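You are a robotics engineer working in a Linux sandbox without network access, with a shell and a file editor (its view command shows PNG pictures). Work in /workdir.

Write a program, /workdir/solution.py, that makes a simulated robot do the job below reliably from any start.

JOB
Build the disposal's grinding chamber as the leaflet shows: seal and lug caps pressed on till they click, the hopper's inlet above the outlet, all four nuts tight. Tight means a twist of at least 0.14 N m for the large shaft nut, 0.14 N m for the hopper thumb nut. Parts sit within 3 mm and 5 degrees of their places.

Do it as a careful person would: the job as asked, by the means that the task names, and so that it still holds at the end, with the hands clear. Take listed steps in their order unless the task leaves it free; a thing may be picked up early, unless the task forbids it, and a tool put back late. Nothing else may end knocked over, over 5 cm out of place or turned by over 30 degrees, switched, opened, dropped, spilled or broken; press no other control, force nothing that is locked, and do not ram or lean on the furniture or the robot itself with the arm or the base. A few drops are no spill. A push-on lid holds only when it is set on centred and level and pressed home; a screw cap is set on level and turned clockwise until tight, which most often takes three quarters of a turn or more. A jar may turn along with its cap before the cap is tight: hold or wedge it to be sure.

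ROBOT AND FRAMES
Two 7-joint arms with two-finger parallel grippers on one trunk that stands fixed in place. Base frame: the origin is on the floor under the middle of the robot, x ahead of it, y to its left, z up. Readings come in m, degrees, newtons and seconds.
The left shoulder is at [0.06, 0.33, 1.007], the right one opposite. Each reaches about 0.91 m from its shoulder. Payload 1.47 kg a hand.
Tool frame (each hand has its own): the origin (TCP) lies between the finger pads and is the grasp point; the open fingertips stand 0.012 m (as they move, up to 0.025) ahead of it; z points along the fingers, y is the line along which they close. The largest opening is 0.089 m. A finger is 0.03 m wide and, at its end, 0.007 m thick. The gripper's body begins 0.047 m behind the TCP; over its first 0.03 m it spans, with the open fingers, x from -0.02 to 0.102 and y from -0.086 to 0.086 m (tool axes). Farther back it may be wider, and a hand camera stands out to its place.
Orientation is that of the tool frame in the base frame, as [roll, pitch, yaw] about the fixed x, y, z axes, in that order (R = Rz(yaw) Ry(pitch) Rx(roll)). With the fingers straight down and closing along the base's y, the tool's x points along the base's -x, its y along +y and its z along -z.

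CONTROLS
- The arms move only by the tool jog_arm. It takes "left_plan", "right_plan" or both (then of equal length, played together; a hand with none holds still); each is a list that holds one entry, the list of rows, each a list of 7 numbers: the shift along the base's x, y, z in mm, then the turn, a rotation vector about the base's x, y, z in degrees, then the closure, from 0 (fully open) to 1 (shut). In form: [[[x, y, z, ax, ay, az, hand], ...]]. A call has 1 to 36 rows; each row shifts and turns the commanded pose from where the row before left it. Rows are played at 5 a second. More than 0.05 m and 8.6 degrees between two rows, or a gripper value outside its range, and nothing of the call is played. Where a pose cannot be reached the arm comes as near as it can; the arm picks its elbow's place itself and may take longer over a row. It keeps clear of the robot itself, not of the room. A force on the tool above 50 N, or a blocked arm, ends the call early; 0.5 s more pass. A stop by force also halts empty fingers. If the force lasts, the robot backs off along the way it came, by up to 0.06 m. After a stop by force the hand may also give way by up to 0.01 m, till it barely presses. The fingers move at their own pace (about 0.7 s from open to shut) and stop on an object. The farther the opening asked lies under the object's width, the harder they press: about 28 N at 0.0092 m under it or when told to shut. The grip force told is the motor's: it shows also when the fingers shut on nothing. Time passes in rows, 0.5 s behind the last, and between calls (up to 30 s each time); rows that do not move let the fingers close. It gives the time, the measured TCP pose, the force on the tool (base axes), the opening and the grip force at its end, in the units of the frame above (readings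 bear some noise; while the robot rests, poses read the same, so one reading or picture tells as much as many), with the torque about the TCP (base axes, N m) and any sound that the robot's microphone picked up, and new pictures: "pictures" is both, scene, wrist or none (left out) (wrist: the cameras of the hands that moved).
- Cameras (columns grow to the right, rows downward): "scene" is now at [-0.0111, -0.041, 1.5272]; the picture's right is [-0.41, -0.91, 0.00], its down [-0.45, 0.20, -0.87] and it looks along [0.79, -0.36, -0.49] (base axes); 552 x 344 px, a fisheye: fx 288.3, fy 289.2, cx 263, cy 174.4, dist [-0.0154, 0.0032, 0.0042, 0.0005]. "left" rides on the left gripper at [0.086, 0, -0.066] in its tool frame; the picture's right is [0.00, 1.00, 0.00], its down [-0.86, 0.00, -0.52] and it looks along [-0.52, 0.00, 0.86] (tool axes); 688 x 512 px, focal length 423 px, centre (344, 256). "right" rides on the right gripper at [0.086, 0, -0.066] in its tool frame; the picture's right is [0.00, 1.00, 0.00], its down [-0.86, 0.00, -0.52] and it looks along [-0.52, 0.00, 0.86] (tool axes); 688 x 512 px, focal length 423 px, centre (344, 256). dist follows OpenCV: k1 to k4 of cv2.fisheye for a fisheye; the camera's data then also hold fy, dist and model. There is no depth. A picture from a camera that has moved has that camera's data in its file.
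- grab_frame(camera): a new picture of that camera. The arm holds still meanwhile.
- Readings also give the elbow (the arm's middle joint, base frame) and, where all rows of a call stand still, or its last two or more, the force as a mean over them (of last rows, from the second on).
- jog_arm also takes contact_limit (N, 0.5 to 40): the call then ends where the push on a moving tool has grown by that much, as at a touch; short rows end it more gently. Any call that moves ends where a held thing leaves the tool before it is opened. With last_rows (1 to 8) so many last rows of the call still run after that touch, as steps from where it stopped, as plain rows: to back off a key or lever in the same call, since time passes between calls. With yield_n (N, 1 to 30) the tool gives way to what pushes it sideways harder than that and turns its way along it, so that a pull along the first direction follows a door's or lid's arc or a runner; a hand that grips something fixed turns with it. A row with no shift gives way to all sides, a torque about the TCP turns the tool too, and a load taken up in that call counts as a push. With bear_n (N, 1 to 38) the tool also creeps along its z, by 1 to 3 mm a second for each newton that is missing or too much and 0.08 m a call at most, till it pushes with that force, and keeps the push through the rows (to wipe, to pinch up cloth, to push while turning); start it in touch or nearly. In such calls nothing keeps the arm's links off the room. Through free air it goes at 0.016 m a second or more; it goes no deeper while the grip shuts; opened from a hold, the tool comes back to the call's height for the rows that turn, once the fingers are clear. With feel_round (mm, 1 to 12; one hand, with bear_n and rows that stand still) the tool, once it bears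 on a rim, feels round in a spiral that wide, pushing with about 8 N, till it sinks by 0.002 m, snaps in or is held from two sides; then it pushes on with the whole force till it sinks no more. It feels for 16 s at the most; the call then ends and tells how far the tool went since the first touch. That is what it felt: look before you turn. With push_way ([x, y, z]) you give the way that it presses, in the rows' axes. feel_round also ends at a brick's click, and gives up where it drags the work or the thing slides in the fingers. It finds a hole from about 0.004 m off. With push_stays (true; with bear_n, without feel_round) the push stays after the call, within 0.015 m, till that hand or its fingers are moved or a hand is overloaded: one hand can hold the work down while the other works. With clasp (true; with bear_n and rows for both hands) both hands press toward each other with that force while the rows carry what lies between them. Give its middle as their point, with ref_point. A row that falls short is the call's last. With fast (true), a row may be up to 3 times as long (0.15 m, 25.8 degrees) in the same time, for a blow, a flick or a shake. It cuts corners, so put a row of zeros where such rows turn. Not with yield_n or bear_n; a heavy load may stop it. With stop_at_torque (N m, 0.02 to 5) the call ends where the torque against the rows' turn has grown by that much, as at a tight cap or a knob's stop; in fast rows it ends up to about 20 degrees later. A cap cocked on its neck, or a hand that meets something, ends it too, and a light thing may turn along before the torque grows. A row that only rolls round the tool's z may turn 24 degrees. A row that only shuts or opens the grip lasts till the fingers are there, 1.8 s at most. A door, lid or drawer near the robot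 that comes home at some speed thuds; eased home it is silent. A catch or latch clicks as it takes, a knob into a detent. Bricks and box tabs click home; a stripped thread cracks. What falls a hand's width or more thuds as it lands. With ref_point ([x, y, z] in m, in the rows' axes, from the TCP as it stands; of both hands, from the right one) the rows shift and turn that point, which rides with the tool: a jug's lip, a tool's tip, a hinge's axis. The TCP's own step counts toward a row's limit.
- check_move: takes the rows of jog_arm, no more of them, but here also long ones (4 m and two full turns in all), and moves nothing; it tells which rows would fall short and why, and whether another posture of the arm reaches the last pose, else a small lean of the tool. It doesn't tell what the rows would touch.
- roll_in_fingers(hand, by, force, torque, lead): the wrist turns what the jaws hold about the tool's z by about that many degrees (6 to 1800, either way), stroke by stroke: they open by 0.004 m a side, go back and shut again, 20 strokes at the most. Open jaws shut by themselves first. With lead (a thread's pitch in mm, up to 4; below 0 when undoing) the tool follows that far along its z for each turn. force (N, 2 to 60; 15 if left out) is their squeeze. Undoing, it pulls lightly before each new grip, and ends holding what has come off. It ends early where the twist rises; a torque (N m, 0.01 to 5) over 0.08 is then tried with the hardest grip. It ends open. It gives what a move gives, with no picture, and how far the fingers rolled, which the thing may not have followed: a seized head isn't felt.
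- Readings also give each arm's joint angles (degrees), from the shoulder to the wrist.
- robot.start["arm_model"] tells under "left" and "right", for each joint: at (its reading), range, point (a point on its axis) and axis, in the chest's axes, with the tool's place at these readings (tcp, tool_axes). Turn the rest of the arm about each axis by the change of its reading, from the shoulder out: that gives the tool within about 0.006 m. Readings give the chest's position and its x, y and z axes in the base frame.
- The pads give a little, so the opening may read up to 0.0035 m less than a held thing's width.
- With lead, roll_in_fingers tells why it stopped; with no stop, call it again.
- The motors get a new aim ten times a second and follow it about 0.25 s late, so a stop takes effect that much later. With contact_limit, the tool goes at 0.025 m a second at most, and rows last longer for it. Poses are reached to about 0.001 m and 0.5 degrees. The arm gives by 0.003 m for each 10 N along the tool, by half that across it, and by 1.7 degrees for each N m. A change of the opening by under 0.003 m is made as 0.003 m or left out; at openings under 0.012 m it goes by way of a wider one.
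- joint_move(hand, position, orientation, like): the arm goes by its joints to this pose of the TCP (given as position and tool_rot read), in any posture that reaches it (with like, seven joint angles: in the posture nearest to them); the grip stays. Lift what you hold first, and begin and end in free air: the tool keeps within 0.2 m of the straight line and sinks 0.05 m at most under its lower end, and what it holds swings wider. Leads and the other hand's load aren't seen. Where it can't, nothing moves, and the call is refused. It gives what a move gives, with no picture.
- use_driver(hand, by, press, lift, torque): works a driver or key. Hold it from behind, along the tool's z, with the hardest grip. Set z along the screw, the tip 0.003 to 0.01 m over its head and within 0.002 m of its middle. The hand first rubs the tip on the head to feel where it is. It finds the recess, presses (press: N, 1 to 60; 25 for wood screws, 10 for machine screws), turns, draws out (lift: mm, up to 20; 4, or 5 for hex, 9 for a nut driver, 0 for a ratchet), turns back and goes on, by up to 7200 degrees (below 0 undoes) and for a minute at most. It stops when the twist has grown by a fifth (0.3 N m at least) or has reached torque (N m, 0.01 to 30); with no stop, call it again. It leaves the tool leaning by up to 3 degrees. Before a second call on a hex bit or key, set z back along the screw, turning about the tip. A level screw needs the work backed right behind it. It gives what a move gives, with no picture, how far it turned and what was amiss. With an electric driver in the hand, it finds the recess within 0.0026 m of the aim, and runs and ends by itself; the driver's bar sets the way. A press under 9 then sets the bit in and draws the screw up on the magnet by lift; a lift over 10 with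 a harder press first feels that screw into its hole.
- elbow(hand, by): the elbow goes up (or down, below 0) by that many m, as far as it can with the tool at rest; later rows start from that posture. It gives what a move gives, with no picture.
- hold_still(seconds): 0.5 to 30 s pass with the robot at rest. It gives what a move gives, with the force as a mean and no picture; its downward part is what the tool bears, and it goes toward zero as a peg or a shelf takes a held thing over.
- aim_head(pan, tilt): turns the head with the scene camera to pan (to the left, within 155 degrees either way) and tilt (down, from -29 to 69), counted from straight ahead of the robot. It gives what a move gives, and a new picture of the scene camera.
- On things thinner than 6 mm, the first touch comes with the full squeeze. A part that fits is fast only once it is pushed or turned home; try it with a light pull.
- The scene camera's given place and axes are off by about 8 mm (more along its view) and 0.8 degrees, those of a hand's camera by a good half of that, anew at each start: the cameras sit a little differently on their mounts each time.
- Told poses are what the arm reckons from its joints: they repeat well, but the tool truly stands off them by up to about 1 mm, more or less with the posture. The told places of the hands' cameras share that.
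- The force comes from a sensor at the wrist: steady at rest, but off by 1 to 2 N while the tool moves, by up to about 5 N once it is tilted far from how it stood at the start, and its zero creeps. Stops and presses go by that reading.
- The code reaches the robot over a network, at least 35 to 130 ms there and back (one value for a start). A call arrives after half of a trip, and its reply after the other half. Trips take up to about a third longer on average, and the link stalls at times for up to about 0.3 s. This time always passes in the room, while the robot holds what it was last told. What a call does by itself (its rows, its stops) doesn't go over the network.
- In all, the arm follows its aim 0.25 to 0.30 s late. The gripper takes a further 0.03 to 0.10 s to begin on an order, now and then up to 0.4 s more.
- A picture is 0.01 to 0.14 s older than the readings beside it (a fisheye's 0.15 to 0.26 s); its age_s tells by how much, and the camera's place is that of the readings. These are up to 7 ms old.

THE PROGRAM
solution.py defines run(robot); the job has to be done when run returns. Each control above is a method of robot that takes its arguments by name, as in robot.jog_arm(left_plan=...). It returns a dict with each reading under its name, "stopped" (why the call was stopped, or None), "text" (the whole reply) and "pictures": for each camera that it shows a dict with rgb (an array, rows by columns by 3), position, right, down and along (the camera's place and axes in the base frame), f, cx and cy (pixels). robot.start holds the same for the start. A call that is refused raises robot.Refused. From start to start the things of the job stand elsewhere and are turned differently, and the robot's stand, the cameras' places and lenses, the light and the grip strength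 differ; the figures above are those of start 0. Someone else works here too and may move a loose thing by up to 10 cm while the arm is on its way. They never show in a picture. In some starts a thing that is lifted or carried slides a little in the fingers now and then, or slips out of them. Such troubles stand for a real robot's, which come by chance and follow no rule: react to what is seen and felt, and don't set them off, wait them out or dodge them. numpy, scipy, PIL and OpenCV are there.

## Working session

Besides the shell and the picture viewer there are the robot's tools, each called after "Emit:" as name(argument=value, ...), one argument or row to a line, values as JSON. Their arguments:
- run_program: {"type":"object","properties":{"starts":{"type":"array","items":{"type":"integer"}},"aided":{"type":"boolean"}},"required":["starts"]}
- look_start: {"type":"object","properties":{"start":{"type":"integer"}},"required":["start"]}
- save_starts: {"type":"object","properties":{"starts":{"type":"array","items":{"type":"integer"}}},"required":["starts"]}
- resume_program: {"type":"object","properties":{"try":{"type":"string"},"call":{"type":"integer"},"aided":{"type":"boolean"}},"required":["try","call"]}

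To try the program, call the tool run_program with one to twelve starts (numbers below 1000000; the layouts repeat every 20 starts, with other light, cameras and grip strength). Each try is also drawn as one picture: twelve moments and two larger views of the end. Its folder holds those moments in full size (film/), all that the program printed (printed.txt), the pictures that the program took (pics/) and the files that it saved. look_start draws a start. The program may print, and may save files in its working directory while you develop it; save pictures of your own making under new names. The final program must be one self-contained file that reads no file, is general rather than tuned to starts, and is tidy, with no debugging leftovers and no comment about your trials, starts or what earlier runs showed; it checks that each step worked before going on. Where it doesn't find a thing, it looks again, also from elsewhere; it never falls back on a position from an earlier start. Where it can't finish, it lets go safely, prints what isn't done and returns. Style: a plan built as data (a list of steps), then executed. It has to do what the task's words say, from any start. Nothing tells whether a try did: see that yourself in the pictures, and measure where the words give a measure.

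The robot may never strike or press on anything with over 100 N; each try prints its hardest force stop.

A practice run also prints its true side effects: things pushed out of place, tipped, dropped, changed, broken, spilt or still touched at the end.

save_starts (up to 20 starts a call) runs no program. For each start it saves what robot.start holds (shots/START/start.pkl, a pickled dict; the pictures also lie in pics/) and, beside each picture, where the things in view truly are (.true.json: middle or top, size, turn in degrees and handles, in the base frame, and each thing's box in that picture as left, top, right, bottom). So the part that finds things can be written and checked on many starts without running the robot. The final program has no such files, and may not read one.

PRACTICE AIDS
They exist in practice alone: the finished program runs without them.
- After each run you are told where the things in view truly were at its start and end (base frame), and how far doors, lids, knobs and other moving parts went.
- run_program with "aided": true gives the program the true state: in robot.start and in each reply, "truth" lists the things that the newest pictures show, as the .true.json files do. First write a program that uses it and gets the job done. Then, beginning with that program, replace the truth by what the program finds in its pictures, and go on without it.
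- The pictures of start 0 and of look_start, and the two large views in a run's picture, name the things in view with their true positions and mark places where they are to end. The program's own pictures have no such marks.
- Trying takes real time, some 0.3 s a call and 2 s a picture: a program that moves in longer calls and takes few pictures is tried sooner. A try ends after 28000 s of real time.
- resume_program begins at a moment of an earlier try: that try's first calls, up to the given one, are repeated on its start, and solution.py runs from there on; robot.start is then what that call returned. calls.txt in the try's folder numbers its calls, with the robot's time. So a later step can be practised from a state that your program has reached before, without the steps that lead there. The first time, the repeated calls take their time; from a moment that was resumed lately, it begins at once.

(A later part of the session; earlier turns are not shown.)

View /tmp/m.png

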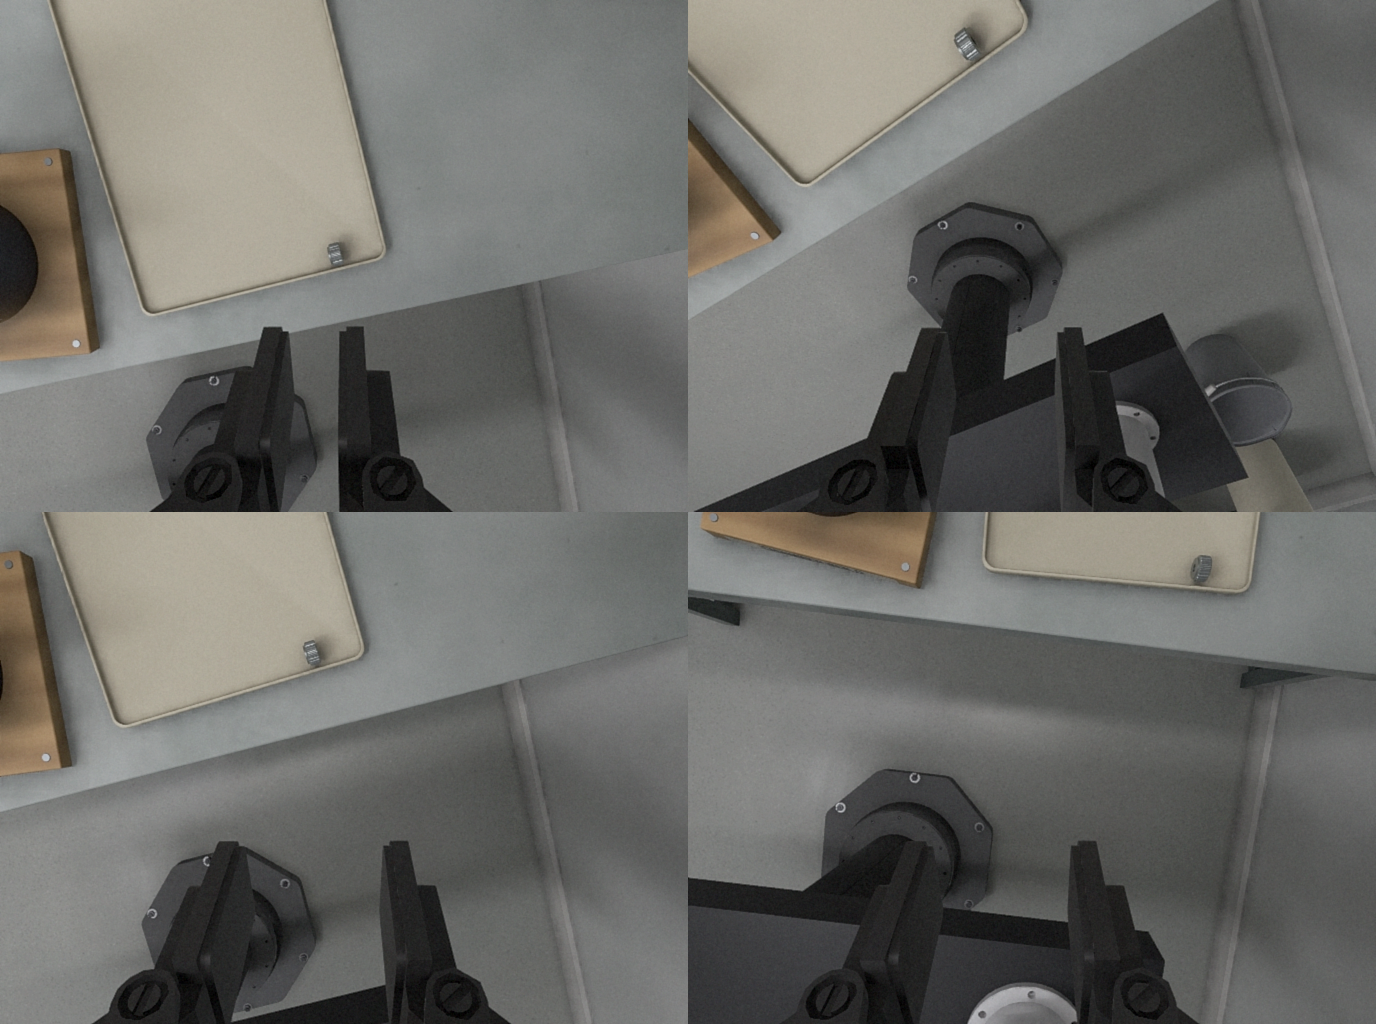

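```bash
cd /workdir; wc -l src/*.py; cat src/a_geometry.py src/b_catalogue.py
```

```text
  199 src/a_geometry.py
  139 src/b_catalogue.py
  156 src/c_vision.py
  186 src/d_arm.py
  264 src/e_bench.py
  203 src/f_work.py
  479 src/g_build.py
 1626 total
"""Builds the grinding chamber of a waste disposal as its leaflet shows.

Every part is known by its shape and found by fitting that shape's edges to the hand cameras' pictures.
Lengths are in mm, angles in degrees, and poses are 4x4 matrices in the base frame.
"""
import re
from copy import copy
from dataclasses import dataclass
from functools import lru_cache

import cv2
import numpy as np
from scipy.spatial.transform import Rotation

inv, norm = np.linalg.inv, np.linalg.norm
UP = np.array([0.0, 0.0, 1.0])


class Trouble(Exception):
    """Something did not go as intended."""


# ---------------------------------------------------------------- geometry

def spin(vector):
    return Rotation.from_rotvec(vector, degrees=True).as_matrix()


def unspin(matrix):
    return Rotation.from_matrix(matrix).as_rotvec(degrees=True)


def frame(place=(0, 0, 0), axes=np.eye(3)):
    pose = np.eye(4)
    pose[:3, :3], pose[:3, 3] = axes, place
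    return pose


def level(place=(0, 0, 0), yaw=0.0):
    return frame(place, spin(yaw * UP))


def shifted(pose, by):
    return frame(pose[:3, 3] + by, pose[:3, :3])


def apply(pose, points):
    return points @ pose[:3, :3].T + pose[:3, 3]


def heading(angle):
    angle = np.radians(angle)
    return np.stack([np.cos(angle), np.sin(angle), 0 * angle], -1)


def bearing(vector):
    return float(np.degrees(np.arctan2(vector[1], vector[0])))


def yaw_of(pose):
    return bearing(pose[:3, 0])


def tilt_of(pose):
    return float(np.degrees(np.arccos(np.clip(pose[2, 2], -1, 1))))


def wrap(angle, period=360):
    return (angle + period / 2) % period - period / 2


def apart(a, b):
    """Level distance between two poses."""
    return float(norm(a[:2, 3] - b[:2, 3]))


def attitude(azimuth, lean=0.0):
    """Axes of a tool that points down, its camera toward the azimuth and its fingers leaning that way."""
    return spin(azimuth * UP) @ spin([0, -lean, 0]) @ np.diag([1.0, -1.0, -1.0])


class Round:
    """A tube. `show` lists its edges that can be seen: top, bottom, sides, the hole's top and its low end."""

    def __init__(self, radius, low, high, hole=0.0, at=np.eye(4), show="tbsh", rough=False):
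        self.radius, self.low, self.high, self.hole = radius, low, high, hole
        self.at, self.back, self.show, self.rough = at, inv(at), show, rough

    def edges(self, eye):
        for mark, radius, z in (("t", self.radius, self.high), ("b", self.radius, self.low),
                                ("h", self.hole, self.high), ("l", self.hole, self.low)):
            if mark in self.show and radius:
                angles = np.linspace(0, 360, int(12 + 1.8 * radius), endpoint=False)
                yield radius * heading(angles) + z * UP, heading(angles + 90)
        if "s" in self.show:
            half = np.degrees(np.arccos(min(1.0, self.radius / norm(eye[:2]))))
            heights = np.linspace(self.low, self.high, 7 + int((self.high - self.low) / 4))[1:-1, None] * UP
            for side in (-half, half):
                yield self.radius * heading(bearing(eye) + side) + heights, np.tile(UP, (len(heights), 1))

    def hides(self, points, eye, skin=0.2):
        rays = eye - points
        ends = np.clip((np.array([[self.low + skin], [self.high - skin]]) - points[:, 2]) / (rays[:, 2] + 1e-9), 0, 1)
        first, last = ends.min(0), ends.max(0)
        start, way = points[:, :2], rays[:, :2]
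        nearest = np.clip(-(start * way).sum(1) / ((way * way).sum(1) + 1e-9), first, last)
        off = [norm(start + way * t[:, None], axis=1) for t in (nearest, first, last)]
        return (last > first) & (off[0] < self.radius - skin) & (np.maximum(off[1], off[2]) > self.hole + skin)

    def gap(self, points):
        off = norm(points[:, :2], axis=1)
        across = np.maximum(off - self.radius, self.hole - off) if self.hole else off - self.radius
        return np.maximum(across, np.maximum(self.low - points[:, 2], points[:, 2] - self.high))

    def skin(self):
        ring = self.radius * heading(np.linspace(0, 360, int(8 + self.radius / 2), endpoint=False))
        return np.concatenate([ring + z * UP for z in np.linspace(self.low, self.high, 3)])


class Slab:
    """A prism over a convex, counterclockwise outline. `show` lists its top and bottom edges that can be seen.

    If it is `joined` to another solid, the side that closes the outline shows no edge.
    """

    def __init__(self, outline, low, high, at=np.eye(4), show="tb", rough=False, joined=False):
        self.joined, self.corners = joined, np.c_[np.array(outline, float), np.zeros(len(outline))]
        self.low, self.high, self.at, self.back, self.show, self.rough = low, high, at, inv(at), show, rough
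        self.sides = np.roll(self.corners, -1, 0) - self.corners
        outward = np.cross(self.sides, UP) / norm(self.sides, axis=1)[:, None]
        self.normals = np.r_[outward, [UP, -UP]]
        self.offsets = np.r_[(outward * self.corners).sum(1), high, -low]

    def rim(self, spacing):
        counts = np.ceil(norm(self.sides, axis=1) / spacing).astype(int)
        counts[-1] *= not self.joined
        shares = np.concatenate([(np.arange(n) + 0.5) / n for n in counts if n])[:, None]
        sides = np.repeat(self.sides, counts, 0)
        return np.repeat(self.corners, counts, 0) + shares * sides, sides / norm(sides, axis=1)[:, None]

    def edges(self, eye):
        points, ways = self.rim(np.sqrt(norm(self.sides, axis=1).max()) / 2)
        for mark, z in (("t", self.high), ("b", self.low)):
            if mark in self.show:
                yield points + z * UP, ways

    def hides(self, points, eye, skin=0.2):
        slopes = (eye - points) @ self.normals.T + 1e-9
        crossings = (self.offsets - skin - points @ self.normals.T) / slopes
        return np.where(slopes < 0, crossings, 0).max(1) < np.where(slopes > 0, crossings, 1).min(1).clip(None, 1)

    def gap(self, points):
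        return (points @ self.normals.T - self.offsets).max(1)

    def skin(self):
        rim = np.r_[self.corners, self.rim(3 + norm(self.sides, axis=1).max() / 15)[0]]
        return np.concatenate([rim + z * UP for z in np.linspace(self.low, self.high, int(2 + (self.high - self.low) / 15))])


def box(xs, ys, zs, **more):
    (x0, x1), (y0, y1) = sorted(xs), sorted(ys)
    return Slab([(x0, y0), (x1, y0), (x1, y1), (x0, y1)], *sorted(zs), **more)


def mirrored(half):
    """The outline that has these corners, given outward along x, on either side of the x axis."""
    return [(x, -y) for x, y in half] + half[::-1]


class Shape:
    """A rigid set of solids."""

    def __init__(self, *solids):
        self.solids = solids
        self.skin = np.concatenate([apply(s.at, s.skin()) for s in solids])
        self.radius, self.size = norm(self.skin[:, :2], axis=1).max(), norm(self.skin, axis=1).max()
        self.low, self.high = self.skin[:, 2].min(), self.skin[:, 2].max()

    def placed(self, pose):
        """Its solids, moved to a pose."""
        for solid in map(copy, self.solids):
            solid.at = pose @ solid.at
            solid.back = inv(solid.at)
            yield solid

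    def edges(self, eye, rough):
        """Points and directions of the edges that face the eye; the rough ones only serve to find the shape."""
        found = [(apply(s.at, points), ways @ s.at[:3, :3].T) for s in self.solids if rough or not s.rough
                 for points, ways in s.edges(apply(s.back, eye))]
        points, ways = (np.concatenate(column) for column in zip(*found))
        open_ = ~self.hides(points, eye)
        return points[open_], ways[open_]

    def hides(self, points, eye):
        return np.any([s.hides(apply(s.back, points), apply(s.back, eye)) for s in self.solids], 0)

    def gap(self, points):
        return np.min([s.gap(apply(s.back, points)) for s in self.solids], 0)


# ---------------------------------------------------------------- the things of the job

@dataclass(eq=False)
class Grip:
    """How a kind of part is held."""
    width: float                # opening of the fingers on it
    tips: float                 # height of the fingertips over its underside
    offset: float = 0.0         # from its axis to the wall that is pinched; 0 to hold it across
    slack: float = 10.0         # how much wider the fingers open around it
    squeeze: float = 15.0       # how far under its width they are told to shut
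    lean: float = 25.0          # the most that the tool may lean
    step: float = 15.0          # the azimuths at which it can be held are multiples of this
    soft: bool = False          # whether it squashes in the fingers

    @property
    def wide(self):
        return self.width + self.slack


@dataclass(eq=False)
class Kind:
    name: str
    shape: Shape
    period: float = 0.0         # the turn after which it looks the same; 0 if it is round
    hue: float | None = None    # None if it is grey or black
    face: tuple = (0, 0, 0)     # inner radius, outer radius and height of a face that shows its colour
    likes: tuple = (0,)         # turns after which it looks nearly the same
    grip: Grip | None = None

    @property
    def big(self):
        return self.shape.radius > 40


@dataclass(eq=False)
class Thing:
    kind: Kind
    pose: np.ndarray
    score: float = 0.0          # the share of its edges in view that the pictures show
    support: float = 0.0        # how many more of them they show than chance would

    def __post_init__(self):
        self.shape = self.kind.shape

    @property
    def place(self):
        return self.pose[:3, 3]

    def gap(self, points):
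        return self.shape.gap(apply(inv(self.pose), points))


STUDS = [level(92 * heading(angle), angle) for angle in (90, 210, 330)]
PINS = [level((x, 0, 0)) for x in (-31, 31)]
FLANGE = 121.0                  # the motor's origin is the top of its flange, this far above the table
TRAY_FLOOR = 4.0
STICKS = 12.0
FINGER = 15.0                   # half of a finger's width


def ears(low, high, root):
    return [Slab(mirrored([root, (95.8, 10.5), (102.8, 4.8)]), low, high, level(yaw=yaw_of(stud)), joined=True)
            for stud in STUDS]


def pipe(radius, height, start, end):
    return Round(radius, start, end, at=frame(height * UP, spin([90, 0, 0])), show="ts", rough=True)


def mark(radius, height, at=np.eye(4)):
    """A circle that is drawn on a face."""
    return Round(radius, height - 0.01, height, radius, at, show="t")


TRAY = [box((-125, 125), (-165, 165), (0, TRAY_FLOOR), show=""),
        *[box((121 * s, 124 * s), (-155, 155), (0, 11), show="t") for s in (-1, 1)],
        *[box((-115, 115), (160.5 * s, 163.5 * s), (0, 11), show="t") for s in (-1, 1)]]
RACK = np.array([-35.5, -90.0, STICKS])     # the middle of the two sticks on the hopper's tray


MOTOR = Kind("motor", Shape(
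    Round(69.05, -5.8, 0, show="tb"), Round(49.17, 0, 3.55, 44.06, show="tbhl"),
    Round(8.7, 0, 8.8), Round(6.2, 8.8, 19, show="s"), Round(6.2, 19, 39, show=""),
    Round(4, 39, 49.2, show="s"), Round(3, 49.2, 50.1, show="t"),
    *ears(-5.8, 0, (66.7, 17.5)),
    *[solid for stud in STUDS for solid in (
        Round(8.9, 0, 8, at=stud), Round(2.85, 8, 25.3, at=stud, show="s"), Round(2.1, 25.3, 26.1, at=stud, show="t"))],
    Round(64.4, -32.2, -5.8, show="b", rough=True), Round(63.3, -103.5, -32.2, show="bs", rough=True), pipe(14.3, -18, 60, 87.5),
    box((-100, 100), (-100, 100), (-FLANGE, -103.5), show="t", rough=True)), period=360, likes=(0, 120, 240))
PARTS_TRAY = Kind("parts tray", Shape(*TRAY), period=180)
HOPPER_TRAY = Kind("hopper tray", Shape(*TRAY, *[
    box((-65, 65), (y - 2.8, y + 2.8), (TRAY_FLOOR - STICKS, 0), at=level(RACK), show="") for y in (-35, 35)]), period=180)

SEAL = Kind("shaft seal", Shape(Round(17.9, 0, 8.8, 9.6, show="tbshl"), mark(15.6, 8.8), mark(12.9, 8.8)), hue=135, face=(10, 17.5, 9),
            grip=Grip(36, 1.5, squeeze=4, lean=0, soft=True))
SPACER = Kind("shaft spacer", Shape(Round(13, 0, 10, 6.8, show="tbshl")), hue=218, face=(8, 12, 10),
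              grip=Grip(25.5, 1.5, lean=15))
FLYWHEEL = Kind("flywheel", Shape(
    Round(47, 0, 4), Round(14, 4, 20, 6.75, show="tbs"),
    *[solid for pin in PINS for solid in (Round(3.45, 4, 13, at=pin), Round(2.5, 13, 19, at=pin, show="ts"))],
    *[mark(2.6, 4, level(39 * heading(side + angle))) for side in (90, 270) for angle in range(-40, 41, 20)]),
    period=180, face=(16, 44, 4), grip=Grip(26.4, 5.5, lean=40))
SHAFT_NUT = Kind("shaft nut", Shape(Round(12.3, 0, 12.1, 4.25, show="th"), Round(12.8, 3, 11.2, 5, show="bs")),
                 hue=42, face=(6, 12, 12), grip=Grip(26, 3, lean=0))
LUG = Kind("swivel lug", Shape(Round(8.5, 0, 9, 4, show="tbsl"), mark(4.5, 9), Slab(mirrored([(6.2, 5.8), (15.3, 4.15)]), 0, 9, joined=True)),
           period=360, face=(5, 7.5, 9), grip=Grip(16.8, 1.5, lean=15, step=180))
CAP = Kind("lug cap", Shape(Round(7.45, 0, 9.15), Round(6.5, 9.15, 10, show="t")), hue=22, face=(1, 6, 10), grip=Grip(14.8, 1.5, lean=0))
RING = Kind("grind ring", Shape(Round(54, 0, 36, 50.35, show="tbshl")), face=(51.5, 53, 36),
            grip=Grip(5.5, 24.5, offset=51.2, slack=11, lean=15))
GASKET = Kind("body gasket", Shape(Round(63.7, 1.4, 8.1, 54.65, show="tbshl"), Round(63, 0, 1.4, 55.5, show="")), hue=6, face=(57, 62, 8),
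              grip=Grip(10.7, 1.5, offset=58.5, lean=0))
HOPPER = Kind("hopper", Shape(
    Round(68, 0, 5, 55, show="tbs"), Round(58.5, 5, 60, 55, show="tbs"),
    *[Round(58.5 - 4 * k, 60 + 5.75 * (k - 1), 60 + 5.75 * k, 37.8, show="") for k in (1, 2, 3, 4)],
    Round(42.5, 83, 105, 37.8), *ears(0, 5, (65.6, 17.7)),
    *[mark(4.35, 5, stud) for stud in STUDS], pipe(10.4, 45.7, 58, 85.3)),
    period=360, face=(39, 41.5, 105), likes=(0, 120, 240), grip=Grip(83.5, 89, slack=5.5))
THUMB_NUT = Kind("thumb nut", Shape(Round(10.4, 0, 12, 3.35, show="th"), Round(10.9, 3, 11.2, 5, show="bs"), mark(6.5, 12)),
                 face=(4.5, 9.5, 12), grip=Grip(22, 3, lean=0))


def fingertips(opening):
    """How far the fingertips stand ahead of the TCP."""
    return float(np.sqrt(52 ** 2 - (opening - 20) ** 2 / 4) - 27)


@lru_cache(None)
def hand_kind(opening, whole=False):
    tip, half = fingertips(opening), opening / 2
    fingers = [solid for s in (-1, 1) for solid in (
        box((-FINGER, FINGER), (s * half, s * (half + 7)), (tip - 17, tip)),
        box((-FINGER, FINGER), (s * half, s * (half + 13)), (tip - 45, tip - 17)),
        box((-FINGER, FINGER), (s * half, s * (half + 26)), (tip - 58, tip - 45)),
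        box((-FINGER, FINGER), (s * half, s * max(64, half + 42)), (-75, tip - 58)))]
    body = [box((-20, 26), (-52, 52), (-110, -47)), Round(42, -300, -110),
            box((-57, -20), (-22, 22), (-122, -78)), box((72, 104), (-17, 17), (-100, -60))]
    return Kind("hand", Shape(*fingers, *(body if whole else [])))
```

```bash
cd /workdir; cat src/c_vision.py src/d_arm.py
```

```text
# ---------------------------------------------------------------- vision

WIDE = (5, 4, 3, 2, 1.5, 1, 1)  # pixels within which a fit looks for edges, round by round, if it starts from a poor guess


class View:
    """A picture, with the camera's pose corrected by the error of its mount."""

    def __init__(self, picture, mount=np.eye(4), hand=None):
        axes = Rotation.from_matrix(np.array([picture[name] for name in ("right", "down", "along")]).T).as_matrix()
        self.told, self.mount, self.hand = frame(1000 * np.array(picture["position"]), axes), mount, hand
        self.focal = np.array([picture["f"], picture.get("fy", picture["f"])])
        self.centre = np.array([picture["cx"], picture["cy"]]) - 0.5
        self.fisheye = picture.get("dist")
        self.rgb = np.asarray(picture["rgb"], np.float32)
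        self.image = cv2.GaussianBlur(np.log(self.rgb + 25), (0, 0), 0.7)

    @property
    def pose(self):
        return self.told @ self.mount

    @property
    def eye(self):
        return self.pose[:3, 3]

    def project(self, points):
        seen = apply(inv(self.pose), points)
        flat = seen[..., :2] / np.maximum(seen[..., 2:], 1.0)
        if self.fisheye is not None:
            off = norm(flat, axis=-1, keepdims=True) + 1e-9
            angle = np.arctan(off)
            flat = flat / off * angle * np.polyval([*self.fisheye[::-1], 1], angle ** 2)
        return flat * self.focal + self.centre

    def within(self, pixels, border=4):
        return ((pixels > border) & (pixels < np.array(self.rgb.shape[1::-1]) - 1 - border)).all(-1)

    def shows(self, points, others):
        """Which of the points lie in the picture and behind nothing."""
        shown = self.within(self.project(points))
        for thing in [*others, *([self.hand] if self.hand else [])]:
            back = inv(thing.pose)
            if shown.any():
                shown[shown] = ~thing.shape.hides(apply(back, points[shown]), apply(back, self.eye))
        return shown

    def sample(self, image, pixels, how=cv2.INTER_LINEAR):
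        return cv2.remap(image, pixels.astype(np.float32), None, how, borderMode=cv2.BORDER_REPLICATE)

    def colours(self, grid):
        """Hue, saturation and brightness at a grid of points, with the picture's colour cast taken out."""
        some = self.rgb[::4, ::4] + 5
        white = 255 * np.median(some / some.mean(2, keepdims=True), (0, 1))
        return cv2.split(cv2.cvtColor(self.sample(self.rgb, self.project(grid)) / white, cv2.COLOR_RGB2HSV))

    def nearest_edges(self, points, ways, width):
        """For each point of an edge: the edge's normal in the picture, the pixel where it shows, and how clearly."""
        pixels = self.project(points)
        along = self.project(points + 0.1 * ways) - pixels
        along /= norm(along, axis=1)[:, None] + 1e-12
        normals = along[:, ::-1] * [-1, 1]
        steps = np.arange(-np.ceil(2.5 * width) - 1.5, np.ceil(2.5 * width) + 1.6, 0.5)
        lines = pixels[:, None] + normals[:, None] * steps[:, None]
        profile = sum(self.sample(self.image, lines + side * along[:, None], cv2.INTER_CUBIC) for side in (-1, 0, 1)) / 3
        slope = norm(profile[:, 2:] - profile[:, :-2], axis=2) / np.sqrt(3)
        before, here, after, steps = slope[:, :-2], slope[:, 1:-1], slope[:, 2:], steps[2:-2]
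        clear = ((here >= before) & (here > after)) * here ** 2 / (here ** 2 + 0.02 ** 2)
        best = np.arange(len(points)), (clear * here ** 0.3 * np.exp(-0.5 * (steps / (1.3 * width)) ** 2)).argmax(1)
        fine = 0.25 * (before[best] - after[best]) / (before[best] - 2 * here[best] + after[best] - 1e-9)
        return normals, pixels + normals * (steps[best[1]] + fine.clip(-0.5, 0.5))[:, None], clear[best]

    def edge_map(self, grid):
        """Edges on a level grid of points, as vectors of twice their direction, at most 1 long."""
        pixels = self.project(grid)
        spacing = norm(pixels[len(grid) // 2, len(grid) // 2] - pixels[len(grid) // 2, len(grid) // 2 - 1])
        image = self.sample(cv2.GaussianBlur(self.image, (0, 0), 0.3 + 0.35 * spacing), pixels)
        dx, dy = (cv2.Sobel(image, -1, *order, scale=1 / 8) for order in ((0, 1), (1, 0)))
        doubled = np.stack([(dy * dy - dx * dx).mean(2), -2 * (dx * dy).mean(2)], -1)
        doubled *= (self.within(pixels) / (norm(doubled, axis=2) + 0.025 ** 2))[..., None].astype(np.float32)
        return doubled


def fit(kind, pose, views, slack, others=(), widths=(3, 2, 1.5, 1, 1), joint=None, mount_slack=0.0, rough=False):
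    """Moves a shape until its edges lie on those of the pictures, and tells how well they do.

    `slack` is the expected error of the pose along and about the axes of the frame `joint`, or else the base's;
    `mount_slack` is that of the camera's mount, which is corrected in the views.
    """
    spread = np.r_[slack, np.zeros(6) + mount_slack] + 1e-4
    joint, total = frame(pose[:3, 3]) if joint is None else joint, np.zeros(12)
    axes, pivot = joint[:3, :3], joint[:3, 3]
    for width in widths:
        slopes, misses, weights, count = [], [], [], 0
        for view in views:
            points, ways = kind.shape.edges(apply(inv(pose), view.eye), rough)
            points, ways = apply(pose, points), ways @ pose[:3, :3].T
            shown = view.shows(points, others)
            count += len(points)
            if shown.any():
                points, camera = points[shown], view.pose[:3, :3]
                normals, found, clear = view.nearest_edges(points, ways[shown], width)
                pixels = view.project(points)
                push = np.stack([((view.project(points + 0.01 * e) - pixels) * normals).sum(1) * 100 for e in np.eye(3)], 1)
                slopes.append(np.c_[push @ axes, np.radians(np.cross(points - pivot, push) @ axes),
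                                    -push @ camera, -np.radians(np.cross(points - view.eye, push) @ camera)])
                misses.append(((pixels - found) * normals).sum(1))
                weights.append(clear)
        if not slopes:
            return Thing(kind, pose)
        slopes, misses, weights = np.concatenate(slopes), np.concatenate(misses), np.concatenate(weights)
        step = np.zeros(12)
        for _ in range(5):
            trust = slopes.T * weights / (1 + ((misses + slopes @ step) / (0.6 * width)) ** 2) / max(1, width) ** 2
            step = -np.linalg.solve(trust @ slopes + np.diag(spread ** -2), trust @ misses + total * spread ** -2)
        total += step
        pose = frame(pivot + axes @ step[:3], spin(axes @ step[3:6])) @ frame(-pivot) @ pose
        pivot = pivot + axes @ step[:3]
        for view in views:
            view.mount = view.mount @ frame(step[6:9], spin(step[9:]))
    matched = float(weights @ (abs(misses + slopes @ step) < 1))
    return Thing(kind, pose, matched / max(len(misses), 0.2 * count), matched - 0.3 * len(misses))


def search(kind, view, centre, reach, yaws=None):
    """The likeliest poses of an upright thing within `reach` of a point, at that point's height."""
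    shape = kind.shape
    cell = float(np.clip(norm(view.eye - centre) / view.focal[0] * (1 + shape.radius / 100), 0.7, 4))
    if yaws is None:
        yaws = np.arange(0, kind.period, np.degrees(2 * cell / shape.radius)) if kind.period else [0.0]
    half, pad = int(reach / cell) + 1, int(shape.radius / cell) + 2
    line = np.arange(-half - pad, half + pad + 1) * cell
    grid = np.stack(np.meshgrid(line, line, [0.0], indexing="ij"), -1)[:, :, 0] + centre
    edges_at = lru_cache(None)(lambda height: np.moveaxis(view.edge_map(grid + height * UP), 2, 0).copy())
    size = 2 * half + 1
    best, best_yaw = np.full((size, size), -1, np.float32), np.zeros((size, size))
    for yaw in yaws:
        pose = level(centre, yaw)
        points, ways = shape.edges(apply(inv(pose), view.eye), True)
        chosen = np.flatnonzero(abs(ways[:, 2]) < 0.01)
        chosen = chosen[np.linspace(0, len(chosen) - 1, min(len(chosen), 160)).astype(int)]
        total = np.zeros((size, size), np.float32)
        for point, way in zip(points[chosen] @ pose[:3, :3].T, ways[chosen] @ pose[:3, :3].T):
            i, j = np.round(point[:2] / cell).astype(int) + pad
            window = edges_at(round(point[2]))[:, i:i + size, j:j + size]
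            total += window[0] * np.float32(way[0] ** 2 - way[1] ** 2) + window[1] * np.float32(2 * way[0] * way[1])
        better = total / len(chosen) > best
        best[better], best_yaw[better] = total[better] / len(chosen), yaw
    poses, room = [], int(min(shape.radius, 12) / cell)
    for _ in range(3 if kind.big else 14):
        i, j = np.unravel_index(best.argmax(), best.shape)
        if best[i, j] > 0.05:
            poses.append(level(grid[i + pad, j + pad], best_yaw[i, j]))
        best[max(0, i - room):i + room + 1, max(0, j - room):j + room + 1] = -1
    return poses


# ---------------------------------------------------------------- an arm

FULL_OPENING = 89.0
CAMERA = np.array([86.0, 0.0, -66.0])           # in the tool frame
SIGHT = np.array([-0.43, 0.0, 0.903])           # the line of sight that passes just over the fingers
WRIST = np.array([0.0, 0.0, -265.0])
ROLL_LIMIT = 168.0
ROWS = 36
ELBOW = np.array([52.5, -190.0, 293.0])         # the outer end of the right elbow, from the shoulder of the upright arm
ELBOW_ROOM = 172.0                              # how far it should stand out at most, as a wall cabinet hangs beside it
UPRIGHT = (0, 0, 45, 98, 0, 82)                 # joint angles in which the arm stands upright within that room


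def viewpoint(target, azimuth, lean, distance):
    axes = attitude(azimuth, lean)
    return frame(target - axes @ (CAMERA + distance * SIGHT), axes)


class Arm:
    def __init__(self, robot, side):
        self.robot, self.side, self.readings = robot, side, robot.start
        model = robot.start["arm_model"][side]
        chest = frame(1000 * np.array(robot.start["chest position"]), np.array(robot.start["chest axes"]).T)
        self.zero, self.limits = np.array(model["at"]), np.array(model["range"])
        self.axes = np.array(model["axis"]) @ chest[:3, :3].T
        self.axes /= norm(self.axes, axis=1)[:, None]
        self.pivots = apply(chest, 1000 * np.array(model["point"]))
        self.tool = chest @ frame(1000 * np.array(model["tcp"]), spin(unspin(np.array(model["tool_axes"]).T)))
        self.shoulder = self.pivots[1]
        self.outward = np.sign(self.shoulder[1])
        self.asked, self.clicked = self.opening, False
        self.mount, self.calibrated = np.eye(4), False
        self.load, self.hold = None, np.eye(4)              # the part in the fingers and its pose in the tool frame
        self.taken = None                                   # how the part first showed there

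    # readings

    def reading(self, name):
        return np.array(self.readings[f"{self.side}_{name}"], float)

    @property
    def pose(self):
        return frame(1000 * self.reading("position"), Rotation.from_euler("xyz", self.reading("tool_rot"), degrees=True).as_matrix())

    @property
    def opening(self):
        return 1000 * float(self.reading("opening"))

    @property
    def grips(self):
        """Whether the fingers press on something."""
        return self.reading("finger_force") > 1.5 and self.opening > 2.5

    # kinematics

    def forward(self, joints):
        turned, moved = np.tile(np.eye(3), (len(joints), 1, 1)), np.zeros((len(joints), 3))
        axes, pivots = [], []
        for axis, pivot, angles in zip(self.axes, self.pivots, (joints - self.zero).T):
            axes.append(turned @ axis)
            pivots.append(turned @ pivot + moved)
            turned = turned @ spin(angles[:, None] * axis)
            moved = pivots[-1] - turned @ pivot
        return turned @ self.tool[:3, :3], turned @ self.tool[:3, 3] + moved, np.stack(axes, 1), np.stack(pivots, 1)

    def solve(self, poses):
        """Joint angles for the tool poses, and whether each is reached."""
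        poses = np.reshape(poses, (-1, 4, 4))
        way = poses[:, :3, 3] - self.shoulder
        joints = np.tile([0, 10, 0, 100, 0, 70, 0.0], (len(poses), 1))
        joints[:, 0] = np.sign(self.axes[0, 2]) * np.degrees(np.arctan2(way[:, 1], way[:, 0]))
        turned, _, axes, _ = self.forward(joints)
        camera = np.einsum("nji,nj->ni", turned, poses[:, :3, 0])
        joints[:, 6] = np.degrees(np.arctan2(camera[:, 1], camera[:, 0])) * np.sign((axes[:, 6] * turned[:, :, 2]).sum(1))
        free, lever = [0, 1, 3, 4, 5, 6], 250.0
        for count in range(25):
            if count == 8 and self.side == "right":         # tucks the elbow in, away from the wall cabinet
                joints[:, 2] = np.clip(-2.5 * joints[:, 1], -35, 20)
                joints[:, 0] -= joints[:, 2] / 2
            turned, place, axes, pivots = self.forward(joints)
            error = np.c_[poses[:, :3, 3] - place, lever * np.radians(unspin(poses[:, :3, :3] @ turned.transpose(0, 2, 1)))]
            slopes = np.concatenate([np.cross(axes, place[:, None] - pivots), lever * axes], 2)[:, free]
            step = np.linalg.solve(slopes @ slopes.transpose(0, 2, 1) + 100 * np.eye(6), slopes @ error[..., None])[..., 0]
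            joints[:, free] += np.degrees(step * np.minimum(1, 0.4 / (abs(step).max(1, keepdims=True) + 1e-9)))
            joints[:, 6] = wrap(joints[:, 6])
            joints[:, :6] = joints[:, :6].clip(self.limits[:6, 0] + 3, self.limits[:6, 1] - 3)
            joints[:, 3] = joints[:, 3].clip(30)
        return joints, (norm(error, axis=1) < 0.5) & (abs(joints[:, 6]) < ROLL_LIMIT)

    def crowding(self, joints):
        """By how much the elbow stands out beyond its room."""
        out = -Rotation.from_euler("ZYZ", joints[:, :3], degrees=True).apply(ELBOW)[:, 1]
        return (out - ELBOW_ROOM).clip(0) * (self.side == "right")

    def reaches(self, poses):
        return self.solve(poses)[1]

    def radial(self, point):
        return bearing(point - self.shoulder)

    def easiest(self, poses, costs, elbow_cost=0.0):
        """The cheapest of the poses that can be reached without folding the arm up, if there is one."""
        joints, reached = self.solve(poses)
        costs = np.where(reached & (joints[:, 3] < 168), costs + elbow_cost * self.crowding(joints), np.inf)
        return poses[costs.argmin()] if np.isfinite(costs).any() else None

    def drawn_in(self, pose):
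        """The pose, or the nearest one toward or away from the shoulder that can be reached."""
        outward, shifts = heading(self.radial(pose[:3, 3])), np.arange(-300, 200, 10)
        if (found := self.easiest([shifted(pose, by * outward) for by in shifts], abs(shifts))) is None:
            raise Trouble(f"the {self.side} arm can't get there")
        return found

    def vantage(self, point, turn, lean, distance):
        """A pose from which the camera sees the point, turned so far from the arm's line and leaning about that much."""
        azimuth, leans = self.radial(point) + turn, np.arange(0, 56, 5)
        pose = self.easiest([viewpoint(point, azimuth, a, distance) for a in leans], abs(leans - lean), 0.8)
        return self.drawn_in(viewpoint(point, azimuth, 55 if abs(turn) < 55 else lean, distance)) if pose is None else pose

    # motion

    def call(self, control, **arguments):
        try:
            self.readings = getattr(self.robot, control)(**arguments)
        except self.robot.Refused as refusal:
            raise Trouble(f"{control} was refused: {refusal}") from None
        self.clicked |= bool(re.search(r"heard.*(snap|click)", self.readings["text"]))
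        if self.load:
            self.load.pose = self.pose @ self.hold
        return self.readings["stopped"]

    def row(self, shift=(0, 0, 0), turn=(0, 0, 0), opening=None):
        opening = self.asked if opening is None else opening
        return [float(value) for value in (*shift, *turn, np.clip(1 - opening / FULL_OPENING, 0, 1))]

    def play(self, rows, **options):
        """Plays the rows, and tells why they were stopped, if they were."""
        for first in range(0, len(rows), ROWS):
            if stopped := self.call("jog_arm", **{f"{self.side}_plan": [rows[first:first + ROWS]]}, **options):
                return stopped
        return None

    def rows_to(self, goal, step):
        shift, turn = goal[:3, 3] - self.pose[:3, 3], unspin(goal[:3, :3] @ self.pose[:3, :3].T)
        count = int(max(norm(shift) / step, norm(turn) / 8)) + 1
        return [self.row(shift / count, turn / count)] * count

    def glide(self, goal, step=22.0):
        """Goes straight to the pose through free air."""
        if stopped := self.play(self.rows_to(goal, step)):
            raise Trouble(stopped)

    def rise(self, height, step=12.0):
        self.glide(shifted(self.pose, height * UP), step)

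    def feel(self, goal, step=2.0, limit=4.0):
        """Goes straight toward the pose, and tells whether it touched something."""
        return bool(self.play(self.rows_to(goal, step), contact_limit=limit))

    def swing(self, goal):
        """Goes to the pose by the joints, by way of the upright posture if the elbow would stand out too far on the direct way."""
        here, there = self.reading("joint angles"), self.solve(goal)[0][0]
        stops, crowding = [(goal, there)], self.crowding(np.linspace(here, there, 15))
        if crowding.max() > max(crowding[0], crowding[-1]) + 8:
            upright = np.array([*UPRIGHT, (here[6] + there[6]) / 2])
            axes, place, _, _ = self.forward(upright[None])
            stops.insert(0, (frame(place[0], axes[0]), upright))
        for pose, joints in stops:
            angles = Rotation.from_matrix(pose[:3, :3]).as_euler("xyz", degrees=True)
            if stopped := self.call("joint_move", hand=self.side, position=(pose[:3, 3] / 1000).tolist(),
                                    orientation=angles.tolist(), like=joints.tolist()):
                raise Trouble(stopped)

    def open_to(self, opening):
        self.asked = float(np.clip(opening, 0, FULL_OPENING))
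        self.play([self.row()])

    def settle(self):
        self.call("hold_still", seconds=0.5)

    def look(self):
        self.settle()
        picture = self.robot.grab_frame(camera=self.side)["pictures"][self.side]
        return View(picture, self.mount, Thing(hand_kind(round(self.opening)), self.pose))
```

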